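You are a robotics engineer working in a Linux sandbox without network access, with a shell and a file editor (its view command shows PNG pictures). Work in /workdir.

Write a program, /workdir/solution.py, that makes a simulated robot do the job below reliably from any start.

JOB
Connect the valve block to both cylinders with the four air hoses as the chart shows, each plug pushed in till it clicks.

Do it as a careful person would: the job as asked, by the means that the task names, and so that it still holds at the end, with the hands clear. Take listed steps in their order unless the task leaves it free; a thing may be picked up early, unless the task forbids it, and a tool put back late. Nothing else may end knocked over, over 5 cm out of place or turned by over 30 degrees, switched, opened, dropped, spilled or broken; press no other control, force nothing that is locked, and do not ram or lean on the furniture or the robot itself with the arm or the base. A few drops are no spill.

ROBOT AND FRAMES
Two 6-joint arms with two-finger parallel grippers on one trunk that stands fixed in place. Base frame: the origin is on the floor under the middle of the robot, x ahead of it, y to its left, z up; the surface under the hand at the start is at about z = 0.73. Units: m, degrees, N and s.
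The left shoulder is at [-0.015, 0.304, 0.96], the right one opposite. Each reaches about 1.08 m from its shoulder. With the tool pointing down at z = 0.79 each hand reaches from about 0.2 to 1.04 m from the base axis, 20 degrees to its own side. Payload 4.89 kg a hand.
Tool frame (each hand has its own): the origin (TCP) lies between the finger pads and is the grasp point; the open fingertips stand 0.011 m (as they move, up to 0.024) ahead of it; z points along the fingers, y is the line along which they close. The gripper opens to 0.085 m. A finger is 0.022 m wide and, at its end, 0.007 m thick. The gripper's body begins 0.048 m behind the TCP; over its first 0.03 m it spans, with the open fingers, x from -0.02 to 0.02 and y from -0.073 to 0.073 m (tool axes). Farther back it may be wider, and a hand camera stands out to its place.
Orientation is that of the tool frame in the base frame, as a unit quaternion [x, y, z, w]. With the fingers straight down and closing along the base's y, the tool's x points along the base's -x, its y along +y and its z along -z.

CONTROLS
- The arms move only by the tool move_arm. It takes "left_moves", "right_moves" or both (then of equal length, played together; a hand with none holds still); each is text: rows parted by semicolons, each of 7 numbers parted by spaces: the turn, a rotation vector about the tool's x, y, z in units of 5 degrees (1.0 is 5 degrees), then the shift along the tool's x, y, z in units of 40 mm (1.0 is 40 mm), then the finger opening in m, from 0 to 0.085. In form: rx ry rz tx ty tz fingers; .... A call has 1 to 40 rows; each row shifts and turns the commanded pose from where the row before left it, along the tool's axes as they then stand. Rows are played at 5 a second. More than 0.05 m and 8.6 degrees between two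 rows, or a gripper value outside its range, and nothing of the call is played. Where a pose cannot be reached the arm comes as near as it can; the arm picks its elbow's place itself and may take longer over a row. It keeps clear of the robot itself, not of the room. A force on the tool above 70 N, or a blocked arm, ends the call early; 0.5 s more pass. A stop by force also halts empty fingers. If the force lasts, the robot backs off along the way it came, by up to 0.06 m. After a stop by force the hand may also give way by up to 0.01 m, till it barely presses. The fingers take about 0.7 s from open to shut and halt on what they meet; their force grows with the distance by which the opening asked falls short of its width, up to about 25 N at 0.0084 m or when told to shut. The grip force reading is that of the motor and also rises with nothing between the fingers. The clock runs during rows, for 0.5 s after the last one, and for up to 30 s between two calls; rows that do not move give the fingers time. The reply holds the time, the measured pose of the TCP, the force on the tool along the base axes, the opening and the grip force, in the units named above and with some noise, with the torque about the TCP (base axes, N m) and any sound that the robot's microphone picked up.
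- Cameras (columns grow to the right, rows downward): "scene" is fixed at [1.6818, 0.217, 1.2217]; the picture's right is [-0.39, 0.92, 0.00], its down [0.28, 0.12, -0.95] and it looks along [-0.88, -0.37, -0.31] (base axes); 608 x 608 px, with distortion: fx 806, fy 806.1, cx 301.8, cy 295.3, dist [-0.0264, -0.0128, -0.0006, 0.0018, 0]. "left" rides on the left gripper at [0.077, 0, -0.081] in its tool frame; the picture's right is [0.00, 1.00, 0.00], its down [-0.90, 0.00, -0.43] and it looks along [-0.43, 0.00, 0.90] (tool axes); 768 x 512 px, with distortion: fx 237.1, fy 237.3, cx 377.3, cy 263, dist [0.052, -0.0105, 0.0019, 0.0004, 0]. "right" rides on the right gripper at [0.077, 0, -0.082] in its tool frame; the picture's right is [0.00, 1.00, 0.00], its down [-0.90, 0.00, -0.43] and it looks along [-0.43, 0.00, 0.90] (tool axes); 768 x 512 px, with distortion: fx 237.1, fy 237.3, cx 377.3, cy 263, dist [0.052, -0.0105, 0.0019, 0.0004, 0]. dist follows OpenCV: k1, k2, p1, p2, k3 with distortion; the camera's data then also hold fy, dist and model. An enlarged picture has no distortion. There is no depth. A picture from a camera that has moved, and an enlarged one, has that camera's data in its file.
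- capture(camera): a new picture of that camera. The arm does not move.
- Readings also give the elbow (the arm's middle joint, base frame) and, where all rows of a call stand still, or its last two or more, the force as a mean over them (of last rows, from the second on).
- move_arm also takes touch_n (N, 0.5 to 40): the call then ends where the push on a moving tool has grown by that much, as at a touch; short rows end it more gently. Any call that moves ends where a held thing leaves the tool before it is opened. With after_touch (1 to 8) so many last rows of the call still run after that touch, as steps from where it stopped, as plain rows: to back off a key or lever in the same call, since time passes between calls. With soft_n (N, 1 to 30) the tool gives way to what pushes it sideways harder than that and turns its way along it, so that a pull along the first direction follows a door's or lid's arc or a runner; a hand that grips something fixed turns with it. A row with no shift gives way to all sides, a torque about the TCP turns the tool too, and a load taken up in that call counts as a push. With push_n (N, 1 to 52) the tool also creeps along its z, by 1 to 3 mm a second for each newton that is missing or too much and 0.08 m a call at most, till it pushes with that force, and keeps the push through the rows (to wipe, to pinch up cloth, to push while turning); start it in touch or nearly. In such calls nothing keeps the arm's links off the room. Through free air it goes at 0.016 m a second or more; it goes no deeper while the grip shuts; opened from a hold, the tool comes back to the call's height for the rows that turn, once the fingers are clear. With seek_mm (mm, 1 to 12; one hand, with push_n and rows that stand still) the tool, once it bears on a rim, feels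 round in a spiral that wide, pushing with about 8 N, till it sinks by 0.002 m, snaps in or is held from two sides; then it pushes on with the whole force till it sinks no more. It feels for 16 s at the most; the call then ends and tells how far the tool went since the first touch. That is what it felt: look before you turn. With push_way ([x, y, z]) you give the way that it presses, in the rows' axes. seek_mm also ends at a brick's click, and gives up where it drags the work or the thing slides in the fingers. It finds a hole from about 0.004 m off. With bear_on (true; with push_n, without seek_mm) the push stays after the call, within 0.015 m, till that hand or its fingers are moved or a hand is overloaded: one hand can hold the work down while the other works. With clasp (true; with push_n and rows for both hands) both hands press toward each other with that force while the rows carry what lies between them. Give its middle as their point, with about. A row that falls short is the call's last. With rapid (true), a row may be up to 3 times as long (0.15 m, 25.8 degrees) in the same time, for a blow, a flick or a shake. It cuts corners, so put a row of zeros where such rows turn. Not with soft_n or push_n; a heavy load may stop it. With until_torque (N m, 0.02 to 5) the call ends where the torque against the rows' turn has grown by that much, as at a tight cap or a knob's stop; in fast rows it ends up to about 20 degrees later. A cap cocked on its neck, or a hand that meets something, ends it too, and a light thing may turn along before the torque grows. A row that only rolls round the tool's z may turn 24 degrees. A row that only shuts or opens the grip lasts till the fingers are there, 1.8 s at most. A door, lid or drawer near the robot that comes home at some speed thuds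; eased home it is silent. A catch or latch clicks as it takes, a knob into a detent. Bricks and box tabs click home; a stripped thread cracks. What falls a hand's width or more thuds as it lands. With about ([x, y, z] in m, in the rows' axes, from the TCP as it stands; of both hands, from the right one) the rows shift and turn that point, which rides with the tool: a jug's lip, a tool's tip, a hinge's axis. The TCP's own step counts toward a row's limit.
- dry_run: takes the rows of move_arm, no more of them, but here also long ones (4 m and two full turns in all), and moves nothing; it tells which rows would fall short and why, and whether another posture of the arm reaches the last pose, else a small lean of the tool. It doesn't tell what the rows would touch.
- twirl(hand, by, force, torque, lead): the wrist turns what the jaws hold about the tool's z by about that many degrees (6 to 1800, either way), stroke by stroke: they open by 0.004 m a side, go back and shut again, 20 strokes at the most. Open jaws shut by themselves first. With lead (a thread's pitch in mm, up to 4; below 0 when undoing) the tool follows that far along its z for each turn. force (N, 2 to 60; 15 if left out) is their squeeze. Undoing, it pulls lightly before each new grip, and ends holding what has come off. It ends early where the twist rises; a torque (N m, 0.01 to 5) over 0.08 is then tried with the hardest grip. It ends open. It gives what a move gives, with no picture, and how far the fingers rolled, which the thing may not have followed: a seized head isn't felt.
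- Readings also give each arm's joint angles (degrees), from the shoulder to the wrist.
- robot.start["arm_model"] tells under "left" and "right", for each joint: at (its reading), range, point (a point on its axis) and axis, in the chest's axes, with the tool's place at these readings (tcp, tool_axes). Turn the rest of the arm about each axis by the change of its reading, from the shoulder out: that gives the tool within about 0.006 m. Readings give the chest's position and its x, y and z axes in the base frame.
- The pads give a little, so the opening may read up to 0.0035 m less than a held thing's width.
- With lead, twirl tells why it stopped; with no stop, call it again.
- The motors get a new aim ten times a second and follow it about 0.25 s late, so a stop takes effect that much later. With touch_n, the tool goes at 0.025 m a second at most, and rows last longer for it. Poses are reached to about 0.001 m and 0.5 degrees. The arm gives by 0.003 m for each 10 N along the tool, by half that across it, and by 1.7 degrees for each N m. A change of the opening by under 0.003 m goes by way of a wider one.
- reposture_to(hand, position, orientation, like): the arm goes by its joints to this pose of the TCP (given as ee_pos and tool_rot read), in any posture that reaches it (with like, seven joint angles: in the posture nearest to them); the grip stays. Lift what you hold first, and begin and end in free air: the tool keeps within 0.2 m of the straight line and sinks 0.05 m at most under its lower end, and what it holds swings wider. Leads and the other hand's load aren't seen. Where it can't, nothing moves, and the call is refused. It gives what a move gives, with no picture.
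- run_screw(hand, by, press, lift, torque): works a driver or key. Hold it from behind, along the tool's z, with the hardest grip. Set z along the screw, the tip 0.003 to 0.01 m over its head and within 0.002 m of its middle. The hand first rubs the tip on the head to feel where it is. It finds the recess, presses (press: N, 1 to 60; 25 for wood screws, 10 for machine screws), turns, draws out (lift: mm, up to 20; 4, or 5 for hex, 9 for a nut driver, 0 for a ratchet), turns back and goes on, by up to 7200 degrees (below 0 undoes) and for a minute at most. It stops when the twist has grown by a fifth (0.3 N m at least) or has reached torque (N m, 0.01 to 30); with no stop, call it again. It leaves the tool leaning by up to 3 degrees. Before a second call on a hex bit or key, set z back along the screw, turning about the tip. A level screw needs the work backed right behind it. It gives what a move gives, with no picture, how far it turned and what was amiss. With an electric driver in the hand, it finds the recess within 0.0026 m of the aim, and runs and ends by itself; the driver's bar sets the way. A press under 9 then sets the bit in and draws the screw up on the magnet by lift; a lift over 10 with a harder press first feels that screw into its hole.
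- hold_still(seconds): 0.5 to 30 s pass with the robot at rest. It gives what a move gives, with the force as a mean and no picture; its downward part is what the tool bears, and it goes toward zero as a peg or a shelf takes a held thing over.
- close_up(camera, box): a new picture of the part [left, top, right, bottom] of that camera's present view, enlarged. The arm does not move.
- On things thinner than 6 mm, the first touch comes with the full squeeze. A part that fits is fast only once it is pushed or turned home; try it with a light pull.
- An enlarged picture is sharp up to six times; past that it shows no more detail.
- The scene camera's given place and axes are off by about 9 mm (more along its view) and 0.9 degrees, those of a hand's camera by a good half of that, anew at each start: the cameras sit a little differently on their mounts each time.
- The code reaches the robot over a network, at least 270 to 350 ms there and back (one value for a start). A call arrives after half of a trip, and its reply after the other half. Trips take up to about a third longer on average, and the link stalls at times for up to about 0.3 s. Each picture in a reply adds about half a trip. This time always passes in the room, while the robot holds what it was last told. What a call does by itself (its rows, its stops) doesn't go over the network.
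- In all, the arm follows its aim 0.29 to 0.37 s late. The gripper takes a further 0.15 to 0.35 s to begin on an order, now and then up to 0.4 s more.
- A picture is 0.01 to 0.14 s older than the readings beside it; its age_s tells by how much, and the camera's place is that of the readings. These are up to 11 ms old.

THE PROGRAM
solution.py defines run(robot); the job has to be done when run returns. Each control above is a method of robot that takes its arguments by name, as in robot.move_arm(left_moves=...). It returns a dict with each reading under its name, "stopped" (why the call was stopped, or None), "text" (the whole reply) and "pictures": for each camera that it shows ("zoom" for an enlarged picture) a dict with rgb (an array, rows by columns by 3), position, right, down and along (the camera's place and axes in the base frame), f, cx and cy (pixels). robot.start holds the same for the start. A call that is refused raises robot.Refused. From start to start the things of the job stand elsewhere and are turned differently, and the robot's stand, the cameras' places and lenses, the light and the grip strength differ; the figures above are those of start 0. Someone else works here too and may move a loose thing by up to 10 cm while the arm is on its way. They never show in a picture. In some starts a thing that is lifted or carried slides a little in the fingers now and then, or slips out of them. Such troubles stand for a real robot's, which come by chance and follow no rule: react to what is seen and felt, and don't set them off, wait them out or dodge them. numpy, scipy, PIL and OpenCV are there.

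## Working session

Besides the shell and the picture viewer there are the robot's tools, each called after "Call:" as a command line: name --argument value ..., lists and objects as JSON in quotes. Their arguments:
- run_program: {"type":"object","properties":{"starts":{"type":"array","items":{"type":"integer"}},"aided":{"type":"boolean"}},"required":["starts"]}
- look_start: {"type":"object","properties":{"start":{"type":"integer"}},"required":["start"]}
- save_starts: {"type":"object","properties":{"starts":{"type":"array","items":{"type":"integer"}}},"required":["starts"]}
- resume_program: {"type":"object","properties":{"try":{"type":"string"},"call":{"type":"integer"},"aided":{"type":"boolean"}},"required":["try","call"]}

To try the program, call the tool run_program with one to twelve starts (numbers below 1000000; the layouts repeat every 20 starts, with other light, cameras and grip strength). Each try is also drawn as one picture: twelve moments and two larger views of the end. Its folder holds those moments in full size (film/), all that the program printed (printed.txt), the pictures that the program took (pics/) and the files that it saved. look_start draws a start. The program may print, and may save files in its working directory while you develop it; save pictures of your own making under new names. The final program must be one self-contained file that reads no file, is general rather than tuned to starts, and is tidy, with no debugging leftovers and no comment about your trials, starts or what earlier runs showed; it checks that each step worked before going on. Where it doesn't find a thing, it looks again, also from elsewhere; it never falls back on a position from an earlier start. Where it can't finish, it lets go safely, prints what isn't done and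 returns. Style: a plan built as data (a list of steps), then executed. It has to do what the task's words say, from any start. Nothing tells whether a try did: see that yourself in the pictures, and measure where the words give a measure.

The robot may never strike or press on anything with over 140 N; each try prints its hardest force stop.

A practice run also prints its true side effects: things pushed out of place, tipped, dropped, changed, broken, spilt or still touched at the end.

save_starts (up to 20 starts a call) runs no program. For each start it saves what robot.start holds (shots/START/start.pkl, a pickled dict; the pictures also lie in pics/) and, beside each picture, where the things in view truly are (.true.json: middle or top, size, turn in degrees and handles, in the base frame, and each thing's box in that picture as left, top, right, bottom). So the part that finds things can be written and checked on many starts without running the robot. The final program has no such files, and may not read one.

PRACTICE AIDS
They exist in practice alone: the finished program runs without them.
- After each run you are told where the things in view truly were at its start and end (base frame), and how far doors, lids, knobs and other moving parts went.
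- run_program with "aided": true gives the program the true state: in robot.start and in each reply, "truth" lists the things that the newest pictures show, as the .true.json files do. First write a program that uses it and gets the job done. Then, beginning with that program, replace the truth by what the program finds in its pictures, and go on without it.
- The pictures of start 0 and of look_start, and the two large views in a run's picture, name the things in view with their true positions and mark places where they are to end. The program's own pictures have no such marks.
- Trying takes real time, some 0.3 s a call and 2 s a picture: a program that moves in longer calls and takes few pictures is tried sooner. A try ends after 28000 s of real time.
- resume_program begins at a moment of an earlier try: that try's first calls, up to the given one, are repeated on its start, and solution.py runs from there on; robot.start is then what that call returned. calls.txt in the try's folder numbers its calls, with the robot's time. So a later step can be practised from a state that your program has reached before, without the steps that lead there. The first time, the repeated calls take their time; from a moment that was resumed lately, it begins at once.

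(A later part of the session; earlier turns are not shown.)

```bash
cd /workdir; wc -l dev/main.py; cat dev/main.py
```

```text
1089 dev/main.py
"""Connects a valve block to two cylinders with four air hoses.

One hand does the work. It takes a plug with the tool leaning 45 degrees to the plug's axis, so that
a quarter turn stands the plug upright, feels it into its port and pushes till it clicks.
Lengths are in metres. The panel frame has its origin in the middle of the panel at the height of
the ports: u runs along the panel towards cylinder A/B, v to the front, z up.
"""
import functools
import itertools
from collections import namedtuple

import cv2
import numpy as np
from scipy.optimize import least_squares
from scipy.spatial.transform import Rotation

# The hose chart, rear hoses first, so that no finished hose stands in the way of the next.
CHART = (("red", "A", "1"), ("white", "C", "4"), ("blue", "B", "2"), ("yellow", "D", "3"))

# The parts, in the panel frame.
PORTS = {"A": (0.150, -0.0425), "B": (0.150, 0.0115), "C": (-0.150, -0.0425), "D": (-0.150, 0.0115),
         "1": (0.054, -0.0055), "2": (0.018, -0.0055), "3": (-0.018, -0.0055), "4": (-0.054, -0.0055)}
LABELS = {name: (u, v + (0.019 if name.isdigit() else 0.016)) for name, (u, v) in PORTS.items()}
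RING_DIAMETER = 0.0168
LABEL_SIZE = (0.0138, 0.017)
BOARD_TOP = -0.044
GROUND = ((-1.0, 1.0, -0.3, 0.3, -0.2, -0.054),             # bench
          (-0.36, 0.36, -0.072, 0.188, -0.2, BOARD_TOP))    # board
SOLIDS = ((-0.185, 0.185, -0.0675, 0.0675, -0.2, -0.037),   # base plate
          (-0.075, 0.075, -0.0235, 0.0265, -0.2, 0.0),      # valve block
          (-0.052, 0.052, -0.06, -0.02, -0.2, -0.008),      # solenoids
          (0.132, 0.168, -0.0605, 0.0345, -0.2, 0.0),       # cylinders
          (-0.168, -0.132, -0.0605, 0.0345, -0.2, 0.0),
          (0.141, 0.159, 0.03, 0.041, -0.2, -0.009),        # rod collars
          (-0.159, -0.141, 0.03, 0.041, -0.2, -0.009),
          (0.145, 0.155, 0.03, 0.066, -0.2, -0.013),        # rods
          (-0.155, -0.145, 0.03, 0.066, -0.2, -0.013))
BODY_RADIUS = 0.0073    # the plug's coloured body
BODY_HALF = 0.013
STEM = 0.013
TIP = BODY_HALF + STEM  # from the body's middle
ENTERED = 0.004         # a tip as deep as this is in the port
BENCH_HEIGHT = 0.73     # a first guess; the survey measures the panel's height

UP = np.array([0.0, 0.0, 1.0])
CAMERA_IN_TOOL = np.array([0.077, 0.0, -0.081])
FINGER_AHEAD = 0.023    # fingertips ahead of the TCP at small openings
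OPEN_TO_TAKE = 0.030
OPEN_NARROW = 0.021     # where there is little room beside a plug
OPEN_TO_LEAVE = 0.023

# Places for the camera in the panel frame: with its heading, or with the point of the board it looks at.
SURVEY_VIEWS = (((0.0, 0.13, 0.25), 0), ((-0.07, 0.08, 0.18), 60), ((0.0, 0.17, 0.11), 0),
                ((0.07, 0.09, 0.18), -60), ((0.0, 0.06, 0.18), 0), ((0.07, 0.16, 0.19), -25),
                ((-0.07, 0.16, 0.19), 25), ((0.0, 0.2, 0.2), 0))
SEARCH_VIEWS = (((0.09, 0.21, 0.21), (0.16, 0.09)), ((0.21, 0.14, 0.21), (0.17, 0.09)),
                ((0.02, 0.10, 0.25), (0.10, 0.05)), ((0.27, 0.24, 0.17), (0.25, 0.09)),
                ((0.15, 0.05, 0.26), (0.15, 0.0)), ((-0.10, 0.22, 0.22), (-0.05, 0.09)))

INSPECTION_VIEWS = ((0.0, 0.19, 0.21),)

Pose = namedtuple("Pose", "p R")
Plug = namedtuple("Plug", "middle axis")    # the body's middle, and the direction of its stem
Grasp = namedtuple("Grasp", "pose above opening")    # the fingers come from the direction `above`
Outline = namedtuple("Outline", "eye basis distance support normal mask noise")


class Trouble(Exception):
    """A step did not work out."""


# ---------------------------------------------------------------- geometry

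def unit(vector):
    return np.asarray(vector, float) / np.linalg.norm(vector)


def turned(axis, degrees):
    return Rotation.from_rotvec(unit(axis) * np.radians(degrees)).as_matrix()


def angle_between(a, b):
    return np.degrees(np.arccos(np.clip(unit(a) @ unit(b), -1.0, 1.0)))


def turn_size(a, b):
    return np.degrees(np.arccos(np.clip((np.trace(a.T @ b) - 1) / 2, -1.0, 1.0)))


def frame(z, x):
    z = unit(z)
    x = unit(x - z * (x @ z))
    return np.column_stack([x, np.cross(z, x), z])


def leaning(ahead, above, degrees):
    """The tool points against `above`, leaning towards `ahead`, with its camera on that side."""
    a = np.radians(degrees)
    return frame(ahead * np.sin(a) - above * np.cos(a), ahead * np.cos(a) + above * np.sin(a))


def box_surface(x, y, z, step):
    axes = [np.linspace(lo, hi, max(2, int(np.ceil(abs(hi - lo) / step)) + 1)) for lo, hi in (x, y, z)]
    points = np.array(list(itertools.product(*axes)))
    return points[np.isclose(points[:, :, None], np.array([x, y, z])).any((1, 2))]


@functools.lru_cache(maxsize=None)
def gripper_points(opening):
    """Points on the outside of the gripper and its camera, in the tool frame."""
    h = opening / 2
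    finger = np.vstack([box_surface((-0.011, 0.011), (h, h + 0.007), (-0.016, FINGER_AHEAD - 0.002), 0.005),
                        box_surface((-0.009, 0.009), (h, h + 0.007), (FINGER_AHEAD - 0.001, FINGER_AHEAD), 0.005),
                        box_surface((-0.008, 0.008), (h + 0.007, h + 0.0135), (-0.016, 0.017), 0.006),
                        box_surface((-0.014, 0.014), (h - 0.002, h + 0.027), (-0.04, -0.018), 0.01)])
    return np.vstack([finger, finger * [1, -1, 1],
                      box_surface((-0.02, 0.02), (-0.055, 0.055), (-0.055, -0.04), 0.012),
                      box_surface((-0.02, 0.02), (-0.07, 0.07), (-0.09, -0.055), 0.014),
                      box_surface((-0.055, -0.03), (-0.02, 0.02), (-0.125, -0.085), 0.014),
                      box_surface((-0.036, 0.036), (-0.036, 0.036), (-0.19, -0.1), 0.025),
                      box_surface((0.066, 0.096), (-0.013, 0.013), (-0.118, -0.086), 0.012)])


class Panel:
    """Where the valve panel stands, and what must not be hit around it."""

    def __init__(self, origin, yaw):
        self.origin, self.yaw = np.array(origin, float), yaw
        self.axes = Rotation.from_rotvec(UP * yaw).as_matrix().T
        self.u, self.v = self.axes[:2]

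    def at(self, u, v, z=0.0):
        return self.origin + np.array([u, v, z]) @ self.axes

    def local(self, points):
        return (points - self.origin) @ self.axes.T

    def port(self, name, z=0.0):
        return self.at(*PORTS[name], z)

    def to_boxes(self, points, boxes):
        """The least signed distance from the points to the boxes."""
        boxes = np.asarray(boxes)
        local = self.local(points)[:, None, :]
        beyond = np.maximum(boxes[:, 0::2] - local, local - boxes[:, 1::2])
        return (np.linalg.norm(np.maximum(beyond, 0), axis=2) + np.minimum(beyond.max(2), 0)).min()

    def to_chart(self, points):
        """Distances to the leaning chart, taken as near as it can stand and as long as the bench."""
        local = self.local(points)
        return 0.94 * (local[:, 1] + 0.08 + 0.36 * np.clip(local[:, 2], 0.0, 0.3))


# ---------------------------------------------------------------- the arms

class Linkage:
    """The arm's geometry in its elbow-up posture."""

    ROLL_LIMIT = 171.0

    def __init__(self, start, hand):
        model = start["arm_model"][hand]
        chest = np.array(start["chest position"])
        point, axis = np.array(model["point"]) + chest, np.array(model["axis"])
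        side = unit(axis[1])
        self.base = point[0]
        self.upper = np.linalg.norm(np.cross(point[3] - point[1], side))
        self.fore = np.linalg.norm(np.cross(point[4] - point[3], side))
        self.offset = (point[5] - self.base) @ side
        z = np.array(model["tool_axes"][2])
        self.wrist = (point[6] - point[5]) @ unit(np.cross(z, side))
        self.tool = (np.array(model["tcp"]) + chest - point[5]) @ z

    def wrist_axes(self, p, z):
        """The wrist's point, the normal of the arm's plane and the axis of the last joint but one."""
        wrist = p - self.tool * z
        x, y = (wrist - self.base)[:2]
        heading = np.arctan2(y, x) - np.arcsin(np.clip(self.offset / np.hypot(x, y), -1.0, 1.0))
        side = np.array([-np.sin(heading), np.cos(heading), 0.0])
        return wrist, side, unit(np.cross(z, side))

    def roll(self, pose):
        _, _, across = self.wrist_axes(pose.p, pose.R[:, 2])
        return np.degrees(np.arctan2(across @ pose.R[:, 1], -across @ pose.R[:, 0]))

    def with_roll(self, p, z, roll):
        return turned(z, roll) @ frame(z, -self.wrist_axes(p, z)[2])

    def spheres(self, pose):
        """Spheres (x, y, z, radius) that cover the wrist and forearm, or None if out of reach."""
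        wrist, side, across = self.wrist_axes(pose.p, pose.R[:, 2])
        second = wrist - self.wrist * across
        first = second - self.offset * side
        span = np.linalg.norm(first - self.base)
        if (not 0.2 < span < self.upper + self.fore - 0.008 or abs(pose.R[:, 2] @ side) > 0.92
                or abs(self.roll(pose)) > self.ROLL_LIMIT):
            return None
        line = (first - self.base) / span
        along = (self.upper ** 2 - self.fore ** 2 + span ** 2) / (2 * span)
        elbow = self.base + along * line + np.sqrt(self.upper ** 2 - along ** 2) * np.cross(line, side)
        return np.array([[*wrist, 0.065], [*second, 0.065], [*first, 0.065],
                         [*(first + elbow) / 2, 0.05], [*elbow, 0.075]])

    def turning(self, start, goal):
        """The orientation as a function of progress from 0 to 1, turning the way the wrist can."""
        swing = Rotation.align_vectors(goal.R[:, 2], start.R[:, 2])[0].as_rotvec()
        rolls = self.roll(start), self.roll(goal)

        def orientation(s):
            z = Rotation.from_rotvec(swing * s).apply(start.R[:, 2])
            return self.with_roll(start.p + s * (goal.p - start.p), z, rolls[0] + s * (rolls[1] - rolls[0]))
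        return orientation


class Arm:
    """Plays poses as rows and keeps track of the commanded pose."""

    def __init__(self, robot, hand):
        self.robot, self.hand = robot, hand
        self.linkage = Linkage(robot.start, hand)
        self.clicked = False
        self.read(robot.start)
        self.aim = self.pose
        self.opening = 0.0 if self.reply[hand + "_finger_force"] > 5 else min(self.width, 0.085)

    def read(self, reply):
        self.reply = reply
        self.pose = Pose(np.array(reply[self.hand + "_ee_pos"]),
                         Rotation.from_quat(reply[self.hand + "_tool_rot"]).as_matrix())
        self.width = reply[self.hand + "_grip_width"]
        self.clicked |= any(sound in str(reply.get("heard")) for sound in ("snap", "click"))
        self.force = np.array(reply.get(self.hand + "_mean force", reply[self.hand + "_contact_force"]))

    def play(self, rows, **options):
        text = "; ".join(" ".join(f"{x:.5f}" for x in (*row, self.opening)) for row in rows)
        self.read(self.robot.move_arm(**{self.hand + "_moves": text}, **options))
        if self.reply["stopped"] or "push_n" in options:
            self.aim = self.pose
        return self.reply

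    def follow(self, poses, step=0.04, rest=0, **options):
        """Goes through the poses; returns why it stopped, or None."""
        rows, aims, last = [], [], self.aim
        for pose in poses:
            turn = Rotation.from_matrix(last.R.T @ pose.R).as_rotvec()
            shift = pose.p - last.p
            count = max(1, int(np.ceil(max(np.linalg.norm(shift) / step, np.degrees(np.linalg.norm(turn)) / 8.3))))
            for _ in range(count):
                rows.append([*np.degrees(turn / count) / 5, *(last.R.T @ shift) / count / 0.04])
                last = Pose(last.p + shift / count, last.R @ Rotation.from_rotvec(turn / count).as_matrix())
                aims.append(last)
        rows += [[0] * 6] * rest
        aims += [last] * rest
        for i in range(0, len(rows), 40):
            self.aim = aims[i:i + 40][-1]
            if self.play(rows[i:i + 40], **options)["stopped"]:
                return self.reply["stopped"]
        miss = self.pose.p - self.aim.p
        if np.linalg.norm(miss) > 0.008 or turn_size(self.pose.R, self.aim.R) > 3:
            self.aim = self.pose
            return "the arm fell short"
        if np.linalg.norm(self.force) < 2.5:
            # Each pose is reached with a little scatter, so one reading corrects the aim only in part.
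            slip = Rotation.from_matrix(self.aim.R.T @ self.pose.R).as_rotvec()
            self.aim = Pose(self.aim.p + 0.3 * miss, self.aim.R @ Rotation.from_rotvec(0.3 * slip).as_matrix())
        return None

    def shift(self, by, **options):
        return self.follow([Pose(self.aim.p + by, self.aim.R)], **options)

    def grip(self, opening):
        self.opening = opening
        self.play([[0] * 6])


# ---------------------------------------------------------------- pictures

def project(picture, points):
    """Pixels of base-frame points; points out of the lens's field go far outside the picture."""
    rays = (np.atleast_2d(points) - picture["position"]) @ camera_axes(picture)
    depth = np.maximum(rays[..., 2], 1e-6)
    x, y = rays[..., 0] / depth, rays[..., 1] / depth
    r2 = np.minimum(x * x + y * y, 5.0)
    k1, k2, p1, p2, k3 = picture.get("dist", np.zeros(5))
    gain = 1 + r2 * (k1 + r2 * (k2 + r2 * k3))
    pixels = np.stack([picture["f"] * (x * gain + 2 * p1 * x * y + p2 * (r2 + 2 * x * x)) + picture["cx"],
                       picture.get("fy", picture["f"]) * (y * gain + 2 * p2 * x * y + p1 * (r2 + 2 * y * y))
                       + picture["cy"]], -1)
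    pixels[r2 >= 5.0] = -1e4
    return pixels


def camera_axes(picture):
    return np.column_stack([picture["right"], picture["down"], picture["along"]])


def remounted(picture, error):
    """The picture with its camera turned by error[:3] and shifted by error[3:], in its own axes."""
    axes = camera_axes(picture)
    right, down, along = (axes @ Rotation.from_rotvec(error[:3]).as_matrix()).T
    return dict(picture, position=picture["position"] + axes @ error[3:], right=right, down=down, along=along)


class Sheet:
    """A grid on a plane in the room, onto which pictures are redrawn."""

    def __init__(self, middle, across, down, half_size, cell):
        self.middle, self.across, self.down, self.cell = middle, across, down, cell
        self.centre = np.round(np.broadcast_to(half_size, 2) / cell).astype(int)

    def point(self, cells):
        offset = (np.asarray(cells, float) - self.centre) * self.cell
        return self.middle + offset[..., :1] * self.across + offset[..., 1:] * self.down

    def draw(self, picture):
        cells = np.stack(np.meshgrid(*(np.arange(2 * n + 1) for n in self.centre)), -1)
        pixels = project(picture, self.point(cells)).astype(np.float32)
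        return cv2.remap(picture["rgb"].astype(np.float32), pixels, None, cv2.INTER_LINEAR)

    def disc(self, diameter):
        size = int(round(diameter / self.cell)) | 1
        return cv2.getStructuringElement(cv2.MORPH_ELLIPSE, (size, size))
< truncated lines 325-775 >
...earance(Pose(p, R), opening, boxes)
            if gap + depth < least_depth:
                break
            if gap > 0.0008:
                free = all(self.clearance(Pose(p + above * k, R), opening, boxes) > 0.002
                           for k in (0.012, 0.024, 0.036))
                return Grasp(Pose(p, R), above, opening) if free else None
        return None

    def has_failed(self, grasp):
        return any(bad.opening == grasp.opening and np.linalg.norm(bad.pose.p - grasp.pose.p) < 0.008
                   and turn_size(bad.pose.R, grasp.pose.R) < 14 for bad in self.spoilt)

    def plan_grasp(self, plug, port):
        """The plainest grasp that is in reach, hits nothing and, given a port, lets the plug go into it."""
        top = frame(plug.axis, UP + 0.05 * self.panel.v)[:, 0]
        level = np.hypot(*plug.axis[:2])
        choices = itertools.product((45, 52, 39, 32, 60, 25) if port else (45, 30, 15, 0, 65), range(-176, 180, 8),
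                                    (0, 6, -6, 12, -12, 18, -18), (OPEN_TO_TAKE, OPEN_NARROW))

        def oddness(choice):
            lean, roll, skew, opening = choice
            return abs(lean - 45) + (0.1 + level) * abs(roll) + 0.6 * abs(skew) + 9 * (opening == OPEN_NARROW)
        for lean, roll, skew, opening in sorted(choices, key=oddness):
            above = turned(plug.axis, roll) @ top
            grasp = above[2] > -0.1 and self.fit_grasp(plug, above, skew, lean, opening, 0.004 if port else 0.001)
            if grasp and not self.has_failed(grasp) and (
                    port is None or self.port_heading(port, self.in_hand(grasp.pose, plug)) is not None):
                return grasp
        return None

    def port_under(self, plug):
        """The port in which the plug's stem stands, or None."""
        tip = plug.middle + TIP * plug.axis
        return next((name for name in PORTS if plug.axis[2] < -0.9
                     and np.linalg.norm(tip - self.panel.port(name, -0.008)) < 0.009), None)

    def find_plug(self, colour, side, port):
        """A loose plug of that colour that the hand can take, with its outlines."""
        out_of_reach = []
        for plug, outlines in self.search(colour, side):
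            if any(np.linalg.norm(plug.middle - other.middle) < 0.008 for other in out_of_reach):
                continue
            try:
                plug, outlines = self.look_again(colour, plug, outlines)
                self.go_beside(plug, outlines[-1].eye)
                plug, outlines = self.look_again(colour, plug, outlines)
            except Trouble:
                continue
            if self.port_under(plug) in self.seated:
                continue
            if self.plan_grasp(plug, port):
                return plug, outlines
            out_of_reach.append(plug)
        raise Trouble("no loose plug is in " + ("reach" if out_of_reach else "sight"))

    def approach(self, colour, side, port=None):
        """Brings the open fingers before a loose plug of that colour; returns the plug and its grasp."""
        self.arm.opening = OPEN_TO_TAKE
        plug, outlines = self.find_plug(colour, side, port)
        for look in range(3):
            grasp = self.plan_grasp(plug, port)
            if grasp is None:
                raise Trouble("the plug cannot be reached")
            ready = Pose(grasp.pose.p + 0.03 * grasp.above, grasp.pose.R)
            if np.linalg.norm(ready.p - self.arm.aim.p) < 0.008 and turn_size(ready.R, self.arm.aim.R) < 10:
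                break
            self.travel(ready)
            if look < 2 and not self.port_under(plug):
                plug, outlines = self.look_again(colour, plug, outlines)
        if grasp.opening != self.arm.opening:
            self.arm.grip(grasp.opening)
        return plug, grasp

    def reach_in(self, pose, above):
        """Feels its way to the pose; returns whether it got there."""
        self.arm.follow([Pose(pose.p + k * above, pose.R) for k in (0.018, 0.0)], step=0.006, touch_n=8)
        return np.linalg.norm(self.arm.pose.p - pose.p) < 0.003

    def pinch(self, plug, grasp):
        """Shuts the fingers on the plug; returns it in the tool frame."""
        if self.reach_in(grasp.pose, grasp.above):
            self.arm.grip(0.0)
        if not self.holds_plug():
            self.spoilt.append(grasp)
            raise Trouble("the fingers did not get hold of the plug")
        return self.in_hand(self.arm.pose, plug)

    def holds_plug(self):
        return self.arm.opening == 0.0 and 0.0115 < self.arm.width < 0.0175

    def check_grip(self):
        if not self.holds_plug():
            raise Trouble("the plug has slipped from the fingers")

    def hover(self, port, held):
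        """Holds the plug over the port; returns from which side."""
        heading = self.port_heading(port, held)
        if heading is None:
            raise Trouble("the port cannot be reached")
        self.travel(self.over_port(port, held, heading, 0.025), held)
        self.check_grip()
        return heading

    def lift(self, plug, grasp):
        self.arm.shift(0.035 * (UP if self.port_under(plug) else grasp.above), step=0.015)
        self.check_grip()

    def carry(self, port, held):
        """Brings the plug's tip just over the port."""
        heading = self.hover(port, held)
        before = self.panel.port(port)
        self.track(self.picture())
        if np.linalg.norm(self.panel.port(port) - before) > 0.005:
            heading = self.hover(port, held)
        self.arm.follow([self.over_port(port, held, heading, 0.008)], step=0.008)

    def tip(self, held):
        return self.arm.pose.p + self.arm.pose.R @ (held.middle + TIP * held.axis)

    def depth(self, held):
        """How far the tip of the held plug is under the ports' rims."""
        return -self.panel.local(self.tip(held))[2]

    def press(self, held, force, **options):
        """Presses the plug down and eases off; returns whether it clicked or, being deep, bears a light pull."""
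        arm = self.arm
        down = list(arm.pose.R.T @ -UP)
        arm.play([[0] * 6] * 6, push_n=force, push_way=down, **options)
        if self.holds_plug():
            arm.play([[0] * 6] * 7, push_n=1, push_way=down)
        if arm.clicked:
            return True
        self.check_grip()
        if self.depth(held) < STEM - 0.002:
            return False
        arm.shift(0.002 * UP, rest=3)
        return arm.force[2] < -2.0

    def push_home(self, held):
        """Feels the plug into the port and pushes it till it clicks."""
        arm, start = self.arm, self.arm.aim
        arm.clicked = False
        for spiral in (7, 11):
            touched = arm.shift((self.depth(held) - STEM - 0.005) * UP, step=0.001, touch_n=8)
            if not (touched or arm.clicked):
                raise Trouble("the plug met no port")
            if (self.depth(held) > ENTERED and self.press(held, 20) or self.press(held, 22, seek_mm=spiral)
                    or self.depth(held) > ENTERED and self.press(held, 26)):
                return
            if self.depth(held) > 2 * ENTERED:
                # A fresh grip lets a plug that stands askew in the port right itself.
                arm.grip(OPEN_TO_LEAVE)
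                arm.grip(0.0)
                if self.press(held, 26):
                    return
            arm.follow([Pose(arm.pose.p + 0.01 * UP, start.R), start], step=0.004)
        raise Trouble("the plug did not click")

    def lay_down(self, port, held):
        """Lays the held plug in the open part of the board, with its hose drawn out behind it."""
        u = PORTS[port][0]
        side = np.sign(u)
        anchor = next((end for _, *ends in CHART if port in ends for end in ends if end in self.seated), None)
        if anchor:
            place = self.panel.at(PORTS[anchor][0] + 0.12 * np.sign(u - PORTS[anchor][0]), 0.115, BOARD_TOP + 0.012)
            ahead = unit((place - self.panel.port(anchor)) * [1, 1, 0])
            way = [place + 0.08 * UP]
        else:
            # A hose with both ends free is lifted till it hangs clear of the panel.
            place = self.kit.at(0.3 * side, 0.115, BOARD_TOP + 0.012)
            ahead = side * self.kit.u
            way = [self.kit.at(0.04 * side, 0.14, 0.23), place + 0.03 * UP]
        boxes = self.obstacles(with_hoses=False)
        lean = np.degrees(np.arctan2(held.axis[2], held.axis[0]))
        for turn, dip in itertools.product((0, 20, -20, 40, -40), (0, 20, 40)):
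            R = leaning(turned(UP, turn) @ ahead, UP, lean - dip)
            poses = [Pose(point - R @ held.middle, R) for point in (*way, place + 0.0003 * dip * UP)]
            if all(self.clearance(pose, 0.0, boxes, held) > 0.002 for pose in poses):
                break
        else:
            raise Trouble("the plug cannot be laid down")
        for pose in poses[:-1]:
            self.travel(pose, held)
        self.reach_in(poses[-1], UP)
        self.check_grip()

    def let_go(self):
        """Opens the fingers and draws them back."""
        arm = self.arm
        arm.grip(max(OPEN_TO_LEAVE, min(arm.width + 0.006, arm.opening or 0.085)))
        arm.shift(0.035 * unit(UP * 0.3 - arm.aim.R[:, 2]), step=0.015)

    def fetch(self, colour, port):
        """Moves a plug, by whatever grasp there is, to where it can be taken for the port."""
        plug, grasp = self.approach(colour, np.sign(PORTS[port][0]))
        try:
            if self.port_under(plug) != port:
                held = self.pinch(plug, grasp)
                self.lift(plug, grasp)
                self.lay_down(port, held)
        finally:
            self.let_go()

    def plug_in(self, colour, port):
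        """Takes a plug and pushes it into the port; one that will not go in is laid down again."""
        plug, grasp = self.approach(colour, np.sign(PORTS[port][0]), port)
        try:
            held = self.pinch(plug, grasp)
            if self.port_under(plug) != port:
                self.lift(plug, grasp)
                self.carry(port, held)
            self.push_home(held)
            self.seated[port] = colour
            self.aim_off += 0.4 * np.clip(self.tip(held) - self.panel.port(port) - self.aim_off, -0.003, 0.003) * [1, 1, 0]
        except Trouble:
            if self.holds_plug():
                self.arm.shift(0.04 * UP, step=0.008)
                self.lay_down(port, held)
            raise
        finally:
            self.let_go()

    # ------------------------------------------------------------ the steps of the plan

    def find_kit(self):
        """Finds the hose kit's green board, if need be from higher up."""
        pictures = self.robot.start["pictures"]
        for ahead in (0.40, 0.60, None):
            self.kit, share = find_board(list(pictures.values()))
            if share > 0.2:
                self.panel = self.kit
                return
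            if ahead:
                for arm in self.arms:
                    arm.follow([Pose(arm.linkage.base + [ahead, 0.0, 0.2], arm.aim.R)])
                pictures = {name: self.robot.capture(camera=name)["pictures"][name] for name in pictures}
        raise Trouble("the hose kit is not in sight")

    def choose_arm(self):
        """The arm with the shorter reach to the board's far end works; the other one draws back."""
        ends = np.array([self.panel.at(u, 0.13) for u in (-0.32, 0.32)])
        self.arm, idle = sorted(self.arms, key=lambda arm: np.linalg.norm(ends - arm.linkage.base, axis=1).max())
        self.start_pose = self.arm.pose
        heading = np.clip(np.arctan(self.panel.u[1] / self.panel.u[0]), -0.9, 0.9)
        place = idle.linkage.base + [0.36 * np.cos(heading), 0.36 * np.sin(heading), 0.19]
        stopped = idle.follow([Pose(place, idle.aim.R)])
        if stopped:
            raise Trouble(stopped)

    def survey(self):
        """Measures the panel's pose and the camera's mounting from several sides."""
        self.arm.opening = 0.06
        sightings = []
        for eye, heading in SURVEY_VIEWS * 2:
            if not self.visit(self.panel.at(*eye), self.panel.origin, heading):
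                continue
            picture = self.robot.capture(camera=self.arm.hand)["pictures"][self.arm.hand]
            marks = find_marks(remounted(picture, self.mount), self.panel)
            if not marks:
                continue
            sightings.append((picture, marks))
            mount, panel, misfit = adjust(sightings, self.panel)
            if misfit > 0.6:    # the panel has been moved between the pictures
                sightings = sightings[-1:]
                mount, panel, misfit = adjust(sightings, self.panel)
            self.mount, self.panel, self.kit = mount, panel, panel
            if len(sightings) >= 5:
                self.white = np.median([label_white(remounted(p, mount), panel) for p, _ in sightings], 0)
                return
        raise Trouble("the valve panel could not be measured")

    def connect(self, colour, port):
        """Plugs a free end of that hose into the port, unless it is there already."""
        for attempt in range(self.TRIES):
            if port in self.seated:
                return
            try:
                # After a mishap the other end of a free hose may lie behind the panel.
                if attempt > 0 and (colour not in self.seated.values() or attempt % 2 == 0):
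                    self.fetch(colour, port)
                self.plug_in(colour, port)
            except (Trouble, self.robot.Refused) as trouble:
                print(f"The {colour} plug for port {port}: {trouble}.")

    def inspect(self):
        """Looks whether a plug has left its port."""
        for eye in INSPECTION_VIEWS:
            if self.visit(self.panel.at(*eye), self.panel.origin):
                marks = self.track(self.picture())
                self.seated = {port: colour for port, colour in self.seated.items() if PORTS[port] not in marks}

    def withdraw(self):
        if not self.visit(self.kit.at(0.0, 0.26, 0.22), self.panel.origin):
            self.arm.shift(0.1 * UP)

    def open_ports(self):
        return [f"{colour} hose in port {port}" for colour, *ports in CHART for port in ports
                if port not in self.seated]


def make_plan():
    """The steps in their order; the second round makes up for what the first one left open."""
    one_round = [("connect", colour, port) for colour, *ports in CHART for port in ports] + [("inspect",)]
    return [("find_kit",), ("choose_arm",), ("survey",), *one_round, *one_round, ("withdraw",)]


def run(robot):
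    job = Job(robot)
    for name, *arguments in make_plan():
        try:
            getattr(job, name)(*arguments)
        except (Trouble, robot.Refused) as trouble:
            print(f"Step {name}: {trouble}.")
            if job.white is None:
                break
    print("Not done: " + ", ".join(job.open_ports()) if job.open_ports() else "All four hoses are connected.")
```

```bash
cd /workdir; cat dev/summ.py; ls runs | tail -30; python3 dev/summ.py runs/024_start31 2>&1 | tail -80
```

```text
import re,sys
for run in sys.argv[1:]:
    print('==',run)
    out=[];want=False
    for l in open(run+'/log.txt').read().splitlines():
        if 'INJECT' in l: out.append(l.strip()); want='drop' in l
        elif 'laid down' in l and '#' in l: out.append(l); want=True
        elif l.strip().startswith('truth') and want: out[-1]+='  -> '+re.sub(r'[\s()]+','',l.strip())[5:].replace('.,',',').replace('.]',']'); want=False
        elif 'DONE' in l: out.append(l)
        elif 'seek_mm' in l: out.append('    seek '+re.sub(r'.*heard','heard',l))
        elif l.startswith('The ') and 'left the tool' not in l:
            if out and out[-1].startswith(l): out[-1]+='+'
            else: out.append(l)
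    print('\n'.join(out))
014_start9
015_start12
015_start13
015_start14
015_start8
016_start8
017_start8
018_start8
019_start1001
019_start1002
019_start1003
019_start1015
019_start1016
019_start1017
019_start1018
019_start1019
020_start21
020_start25
020_start27
020_start36
021_start36
022_start21
022_start25
022_start27
022_start40
023_start25
024_start23
024_start29
024_start31
024_start40
== runs/024_start31
INJECT slide 2 deg [-2.3  0.   1.8] tip off [-1.9  0.  -0.3]
#31 t=64 DONE red A aim [ 0.4 -0.4]
INJECT slide -8 deg [ 4.3 -0.  -1.2] tip off [0.2 0.  1.9]
INJECT jump carry 63 mm 6 deg
    seek heard: snap [[-0.0037, 0.0045, -0.0137]] F [-1.4, -0.3, 0.9]
#52 t=111 DONE red 1 aim [-0.8  0.7]
#72 t=154 DONE white C aim [-0.9  0.5]
INJECT jump search 36 mm 5 deg
INJECT slide 14 deg [ 4.7 -0.  -0.9] tip off [10.1  0.   1.9]
    seek heard: None [[0.0051, 0.0034, -0.0001]] F [-1.9, 3.7, 7.1]
    seek heard: None [[0.0037, -0.0049, -0.0004]] F [1.9, 2.1, 7.7]
  #106 laid down
The white plug for port 4: the plug did not click.
INJECT jump search 62 mm -1 deg
INJECT slide 2 deg [-2.8  0.   0.4] tip off [-1.5  0.  -1.7]
#128 t=310 DONE white 4 aim [-0.4  0.2]
INJECT jump search 59 mm -11 deg
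INJECT slide 0 deg [0.2 0.  1. ] tip off [-0.4  0.   0.8]
INJECT jump carry 78 mm 10 deg
  #148 laid down
The blue plug for port B: the plug met no port.  -> [[298,115,-38],[97,23,0],[49,170,-38],[-100,0,0]]
INJECT slide 10 deg [-3.3 -0.   1. ] tip off [ 1.6  0.  -2. ]
  #165 laid down  -> [[299,114,-38],[96,26,0],[54,171,-38],[-100,0,0]]
INJECT slide 2 deg [ 0.1 -0.   0.8] tip off [0.4 0.  0.6]
#187 t=443 DONE blue B aim [0.1 0.1]
#207 t=482 DONE blue 2 aim [0.1 0.1]
INJECT jump search 24 mm -6 deg
INJECT slide -12 deg [-1.1 -0.  -1.4] tip off [-5.3  0.  -2.3]
INJECT jump carry 55 mm -9 deg
  #227 laid down
The yellow plug for port D: the plug met no port.  -> [[-51,170,-38],[100,4,0],[-301,116,-38],[-98,19,0]]
INJECT slide 6 deg [ 0.1  0.  -4.2] tip off [ 5.8  0.  -3. ]
  #244 laid down  -> [[-61,200,-47],[97,21,-9],[-302,113,-38],[-100,9,0]]
INJECT slide 12 deg [ 0.1 -0.   4.8] tip off [2.  0.  2.8]
    seek heard: None [[-0.0017, 0.0017, -0.0081]] F [0.0, -1.0, 2.9]
#269 t=623 DONE yellow D aim [ 0.3 -0.4]
INJECT slide -5 deg [ 0.4 -0.   3.1] tip off [-4.1  0.   2.4]
    seek heard: snap [[0.0003, -0.0012, -0.0132]] F [0.2, 0.2, 1.8]
#289 t=667 DONE yellow 3 aim [ 1.3 -1.4]
```

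```bash
cd /workdir; sed -n 320,560p dev/main.py
```

```text
    def disc(self, diameter):
        size = int(round(diameter / self.cell)) | 1
        return cv2.getStructuringElement(cv2.MORPH_ELLIPSE, (size, size))


def colour_mask(image, white, colour):
    r, g, b = np.moveaxis(cv2.GaussianBlur(image, (0, 0), 1.0) / white + 0.01, -1, 0)
    mask = {"red": lambda: (r > 1.25 * g) & (r > 1.2 * b) & (g < 1.35 * b) & (r > 0.12),
            "yellow": lambda: (b < 0.68 * g) & (r > 0.92 * g) & (r < 1.55 * g) & (g > 0.2),
            "blue": lambda: (b > 1.55 * r) & (b > 1.27 * g) & (b > r + 0.14),
            "white": lambda: (b < 1.035 * g) & (b > 0.85 * g) & (r > 0.92 * g) & (r < 1.12 * g) & (g > 0.38)}[colour]()
    return mask.astype(np.uint8)


def greenness(picture, sheet):
    """How much greener than the picture as a whole each cell of the sheet is, from 0 to 1."""
    def tint(rgb):
        return np.log(rgb + 8.0) @ [-0.5, 1.0, -0.5]
    image = sheet.draw(picture)
    return np.clip((tint(image) - np.median(tint(picture["rgb"])) - 0.06) / 0.06, 0, 1) * image.any(-1)


def find_board(pictures):
    """A rough panel pose from the green board's shape, and the share of the board that is seen."""
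    sheet = Sheet(np.array([0.6, 0.0, BENCH_HEIGHT + 0.01]), np.eye(3)[0], np.eye(3)[1], (1.0, 1.3), 0.008)
    green = np.mean([greenness(picture, sheet) for picture in pictures], 0).astype(np.float32)
    reach = 56
    offsets = np.stack(np.meshgrid(*[np.arange(-reach, reach + 1) * sheet.cell] * 2, [0.0]), -1)[:, :, 0]
    best = (-np.inf, None)
    for yaw in np.radians(np.arange(0, 360, 2)):
        u, v = np.moveaxis(Panel(np.zeros(3), yaw).local(offsets), -1, 0)[:2]
        board = (abs(u) < 0.36) & (abs(v - 0.058) < 0.13) & ~((abs(u) < 0.185) & (v < 0.0675))
        around = (abs(u) < 0.39) & (abs(v - 0.058) < 0.16) & ~board
        shape = ((board - 1.5 * around) / board.sum()).astype(np.float32)
        _, score, _, corner = cv2.minMaxLoc(cv2.matchTemplate(green, shape, cv2.TM_CCORR))
        if score > best[0]:
            best = (score, Panel(sheet.point(np.add(corner, reach)) - BOARD_TOP * UP, yaw))
    return best[1], best[0]


def ring_centres(picture, sheet):
    """The middles of the ports' blue rings on a sheet that lies about in their plane."""
    image = cv2.GaussianBlur(sheet.draw(picture), (0, 0), 0.0003 / sheet.cell) + 1.0
    blueness = np.log(image[..., 2] / image[..., 0])
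    centres = []
    for level in np.arange(0.3, 0.9, 0.1):
        contours, tree = cv2.findContours((blueness > level).astype(np.uint8), cv2.RETR_CCOMP, cv2.CHAIN_APPROX_NONE)
        for contour, links in zip(contours, tree[0] if contours else ()):
            if links[2] < 0 or len(contour) < 40:
                continue
            centre, size, _ = cv2.fitEllipse(contour)
            misfit = abs(np.array(size) * sheet.cell / RING_DIAMETER - 1).max()
            if misfit < 0.15 and abs(cv2.contourArea(contour) / (np.pi / 4 * np.prod(size)) - 1) < 0.04:
                centres.append((misfit, sheet.point(centre)))
    chosen = []
    for _, centre in sorted(centres, key=lambda c: c[0]):
        if all(np.linalg.norm(centre - other) > 0.01 for other in chosen):
            chosen.append(centre)
    return chosen


def label_centres(picture, sheet, white):
    """The middles of the ports' white labels on a sheet that lies in their plane."""
    mask = cv2.morphologyEx(colour_mask(sheet.draw(picture), white, "white"), cv2.MORPH_CLOSE, sheet.disc(0.0035))
    centres = []
    for contour in cv2.findContours(mask, cv2.RETR_EXTERNAL, cv2.CHAIN_APPROX_NONE)[0]:
        centre, size, _ = cv2.minAreaRect(contour)
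        if (abs(np.sort(size) * sheet.cell - LABEL_SIZE).max() < 0.0022
                and cv2.contourArea(cv2.convexHull(contour)) > 0.87 * np.prod(size)):
            centres.append(sheet.point(centre))
    return centres


def find_marks(picture, panel, white=None):
    """The pixels of the free ports and, given their white, of the labels, by their places on the panel."""
    sheet = Sheet(panel.origin, panel.u, panel.v, (0.28, 0.17), 0.0004)
    rings = ring_centres(picture, sheet)
    points = rings + ([] if white is None else label_centres(picture, sheet, white))
    places = [*PORTS.values(), *LABELS.values()]
    seen = np.array([complex(*panel.local(point)[:2]) for point in points])
    pattern = np.array([complex(*place) for place in places])
    alike = (np.arange(len(places)) < len(PORTS))[:, None] == (np.arange(len(points)) < len(rings))
    stretch = 0.12 if white is None else 0.03
    best = (0.0, {})
    for (a, i), (b, j) in itertools.combinations(np.argwhere(alike).tolist(), 2):
        scale = (seen[i] - seen[j]) / (pattern[a] - pattern[b]) if a != b else 0.0
        if abs(abs(scale) - 1) < stretch and abs(np.angle(scale)) < 0.6:
            moved = (pattern - pattern[a]) * scale + seen[i]
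            gaps = np.where(alike, abs(moved[:, None] - seen), 1.0)
            match = {place: gap.argmin() for place, gap in zip(places, gaps) if gap.min() < 0.003}
            best = max(best, (len(match) - min(abs(moved - pattern).max() / 0.02, 1.5), match), key=lambda m: m[0])
    return {place: project(picture, points[i])[0] for place, i in best[1].items()} if best[0] > 3.5 else {}


def mark_errors(picture, marks, panel):
    return (project(picture, [panel.at(*place) for place in marks]) - list(marks.values())).ravel()


def adjust(sightings, panel):
    """The camera's mounting error and the panel's pose that explain the marks seen in the pictures."""
    def residuals(x):
        errors = [mark_errors(remounted(picture, x[:6]), marks, Panel(x[6:9], x[9])) / 0.2
                  for picture, marks in sightings]
        return np.concatenate(errors + [x[:3] / 0.01, x[3:6] / 0.005])
    fit = least_squares(residuals, [0] * 6 + [*panel.origin, panel.yaw], x_scale=0.01, loss="soft_l1")
    return fit.x[:6], Panel(fit.x[6:9], fit.x[9]), 0.2 * np.sqrt(np.mean(fit.fun ** 2))


def relocate(picture, marks, panel):
    """The panel, slid on the board to where the marks are seen."""
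    def slid(x):
        return Panel(panel.at(x[0], x[1]), panel.yaw + x[2])

    def residuals(x):
        return np.concatenate([mark_errors(picture, marks, slid(x)) / 0.4, x / [0.0005, 0.0005, 0.004]])
    return slid(least_squares(residuals, np.zeros(3), x_scale=[0.001, 0.001, 0.01], loss="soft_l1").x)


def label_white(picture, panel):
    """The colour of the white labels on the valve block."""
    patches = [Sheet(panel.at(*LABELS[name]), panel.u, panel.v, (0.006, 0.004), 0.0005).draw(picture).reshape(-1, 3)
               for name in "1234"]
    colours = np.vstack(patches)
    return colours[colours.sum(1) >= np.percentile(colours.sum(1), 70)].mean(0)


def colour_spots(picture, panel, white, colour):
    """Rays to the patches of a colour that are thick enough to be a plug's body."""
    sheet = Sheet(panel.at(0, 0.1, BOARD_TOP + 0.01), panel.u, panel.v, (0.40, 0.23), 0.001)
    mask = cv2.morphologyEx(colour_mask(sheet.draw(picture), white, colour), cv2.MORPH_OPEN, sheet.disc(0.009))
    _, _, stats, centres = cv2.connectedComponentsWithStats(mask)
    return [unit(sheet.point(centre) - picture["position"])
            for stat, centre in zip(stats[1:], centres[1:]) if 120 < stat[cv2.CC_STAT_AREA] < 2500]


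def crossing(eye_a, ray_a, eye_b, ray_b):
    """The point where two rays pass each other, and how closely."""
    s, t = np.linalg.lstsq(np.column_stack([ray_a, -ray_b]), eye_b - eye_a, rcond=None)[0]
    a, b = eye_a + s * ray_a, eye_b + t * ray_b
    return (a + b) / 2, np.linalg.norm(a - b)


DIRECTIONS = np.array([[np.cos(a), np.sin(a)] for a in np.arange(32) * np.pi / 16])
OUTLINE_CELL, OUTLINE_HALF = 0.0002, 0.048
SHOULDERS = 0.0098      # outlines keep only what is wider than this


def body_outline(picture, white, colour, near):
    """The convex outline of the plug's body at that point, as its extent in each of DIRECTIONS."""
    eye = picture["position"]
    basis = frame(near - eye, picture["right"])
    distance = np.linalg.norm(near - eye)
    sheet = Sheet(near, basis[:, 0], basis[:, 1], OUTLINE_HALF, OUTLINE_CELL)
    mask = colour_mask(sheet.draw(picture), white, colour)
    solid = cv2.morphologyEx(mask, cv2.MORPH_CLOSE, sheet.disc(0.0016))
    cv2.drawContours(solid, cv2.findContours(solid, cv2.RETR_EXTERNAL, cv2.CHAIN_APPROX_SIMPLE)[0], -1, 1, cv2.FILLED)
    count, labels, _, centres = cv2.connectedComponentsWithStats(
        cv2.morphologyEx(solid, cv2.MORPH_OPEN, sheet.disc(0.009)))
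    gaps = np.linalg.norm(centres[1:] - sheet.centre, axis=1) * sheet.cell
    if count < 2 or gaps.min() > 0.02:
        return None
    core = np.argwhere(labels == gaps.argmin() + 1)[:, ::-1]
    cells = cv2.findNonZero(cv2.morphologyEx(solid, cv2.MORPH_OPEN, sheet.disc(0.0012)))[:, 0]
    axes = np.linalg.eigh(np.cov(core.T))[1]
    across, along = ((cells - core.mean(0)) @ axes).T * sheet.cell
    close = (abs(across) < 0.0105) & (abs(along) < 0.022)
    # The body is the run of slices that are wider than stem, ferrule and hose.
    slices = np.round(along[close] / 0.0004).astype(int) + 55
    left, right = np.full(111, 1.0), np.full(111, -1.0)
    np.minimum.at(left, slices, across[close])
    np.maximum.at(right, slices, across[close])
    wide = right - left > SHOULDERS
    runs = np.cumsum(~wide)
    if not wide[55]:
        return None
    body = np.flatnonzero(wide & (runs == runs[55]))
    hull = (cv2.convexHull(cells[close][np.isin(slices, body)])[:, 0] - sheet.centre) * sheet.cell
    mask[cv2.dilate((labels == gaps.argmin() + 1).astype(np.uint8), sheet.disc(0.004)) > 0] = 0
    # Its long edges give a plane through the eye that holds the plug's axis.
    waist = body[len(body) // 5:len(body) - len(body) // 5]
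    if len(waist) < 12:
        return None
    slope, offset = np.polyfit((waist - 55) * 0.0004, (left + right)[waist] / 2, 1)
    ends = sheet.point(core.mean(0) + np.array([[offset + slope * t, t] for t in (-0.01, 0.01)]) @ axes.T / sheet.cell)
    noise = 0.00015 + 0.3 * distance / picture["f"]
    sureness = np.clip((len(body) * 0.0004 - 0.018) / 0.004, 0, 1) * 0.016 / noise
    return Outline(eye, basis, distance, (hull @ DIRECTIONS.T).max(0), sureness * unit(np.cross(*(ends - eye))),
                   mask, noise)


def on_outline(outline, points):
    rays = (points - outline.eye) @ outline.basis
    return rays[:, :2] / rays[:, 2:] * outline.distance


def outline_misfit(plug, outline, radius=BODY_RADIUS):
    """By how much the plug's body would stand out beyond the outline, in each direction."""
    basis = frame(plug.axis, outline.basis[:, 2] + 0.01 * outline.basis[:, 0])
    rim = radius * DIRECTIONS[abs(DIRECTIONS[:, 1]) * BODY_RADIUS > SHOULDERS / 2] @ basis[:, :2].T
    body = np.vstack([plug.middle + rim + end * plug.axis for end in (-BODY_HALF, BODY_HALF)])
    return (on_outline(outline, body) @ DIRECTIONS.T).max(0) - outline.support


def fit_body(outlines, guess):
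    """The plug that best explains the outlines, and the worst outline's misfit."""
    basis = frame(guess.axis, np.array([0.31, 0.53, 0.79]))

    def plug(x):
        return Plug(guess.middle + x[:3], unit(basis @ [x[3], x[4], 1.0]))

    def residuals(x):
        # Each outline may lie a little aside, show the eight-sided body at another width, and be blurred.
        parts = []
        for outline, slack in zip(outlines, x[5:].reshape(-1, 4)):
            misfit = (outline_misfit(plug(x), outline, BODY_RADIUS + 0.0003 * slack[2])
                      + 0.003 * outline.distance * (DIRECTIONS @ slack[:2]) + outline.noise * slack[3])
            parts += [0.25 * np.arcsinh(misfit / outline.noise), slack, [np.arcsinh(outline.normal @ plug(x).axis)]]
        return np.concatenate(parts)
    fit = least_squares(residuals, np.zeros(5 + 4 * len(outlines)), max_nfev=30,
                        x_scale=[0.001] * 3 + [0.1] * 2 + [1.0] * 4 * len(outlines))
    shape, slack = np.split(abs(fit.fun).reshape(len(outlines), -1), [len(DIRECTIONS)], axis=1)
    return plug(fit.x), max(max(np.sinh(4 * errors).mean() * o.noise, 0.001 * o.distance * np.hypot(*aside[:2]))
                            for o, errors, aside in zip(outlines, shape, slack))


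def hose_seen(plug, outlines):
    """How much of the plug's colour lies behind it, where its hose should be."""
    amount = 0.0
    for outline in outlines:
        ends = on_outline(outline, plug.middle - np.outer([0.028, 0.040], plug.axis)) + OUTLINE_HALF
        band = np.zeros_like(outline.mask)
        cv2.line(band, *map(tuple, np.round(ends / OUTLINE_CELL).astype(int).tolist()), 1, int(0.008 / OUTLINE_CELL))
        amount += (band & outline.mask).sum() / max(band.sum(), 1)
    return amount / len(outlines)


def fit_plug(outlines, near):
    """A plug of unknown direction at that point, with its misfit."""
    starts = [Plug(near, unit([np.cos(a), np.sin(a), z])) for a, z in ((0, 0), (1.05, 0), (2.1, 0), (0, 3))]
    plug, misfit = min((fit_body(outlines, start) for start in starts), key=lambda fit: fit[1])
    return max(plug, Plug(plug.middle, -plug.axis), key=lambda p: hose_seen(p, outlines)), misfit
```

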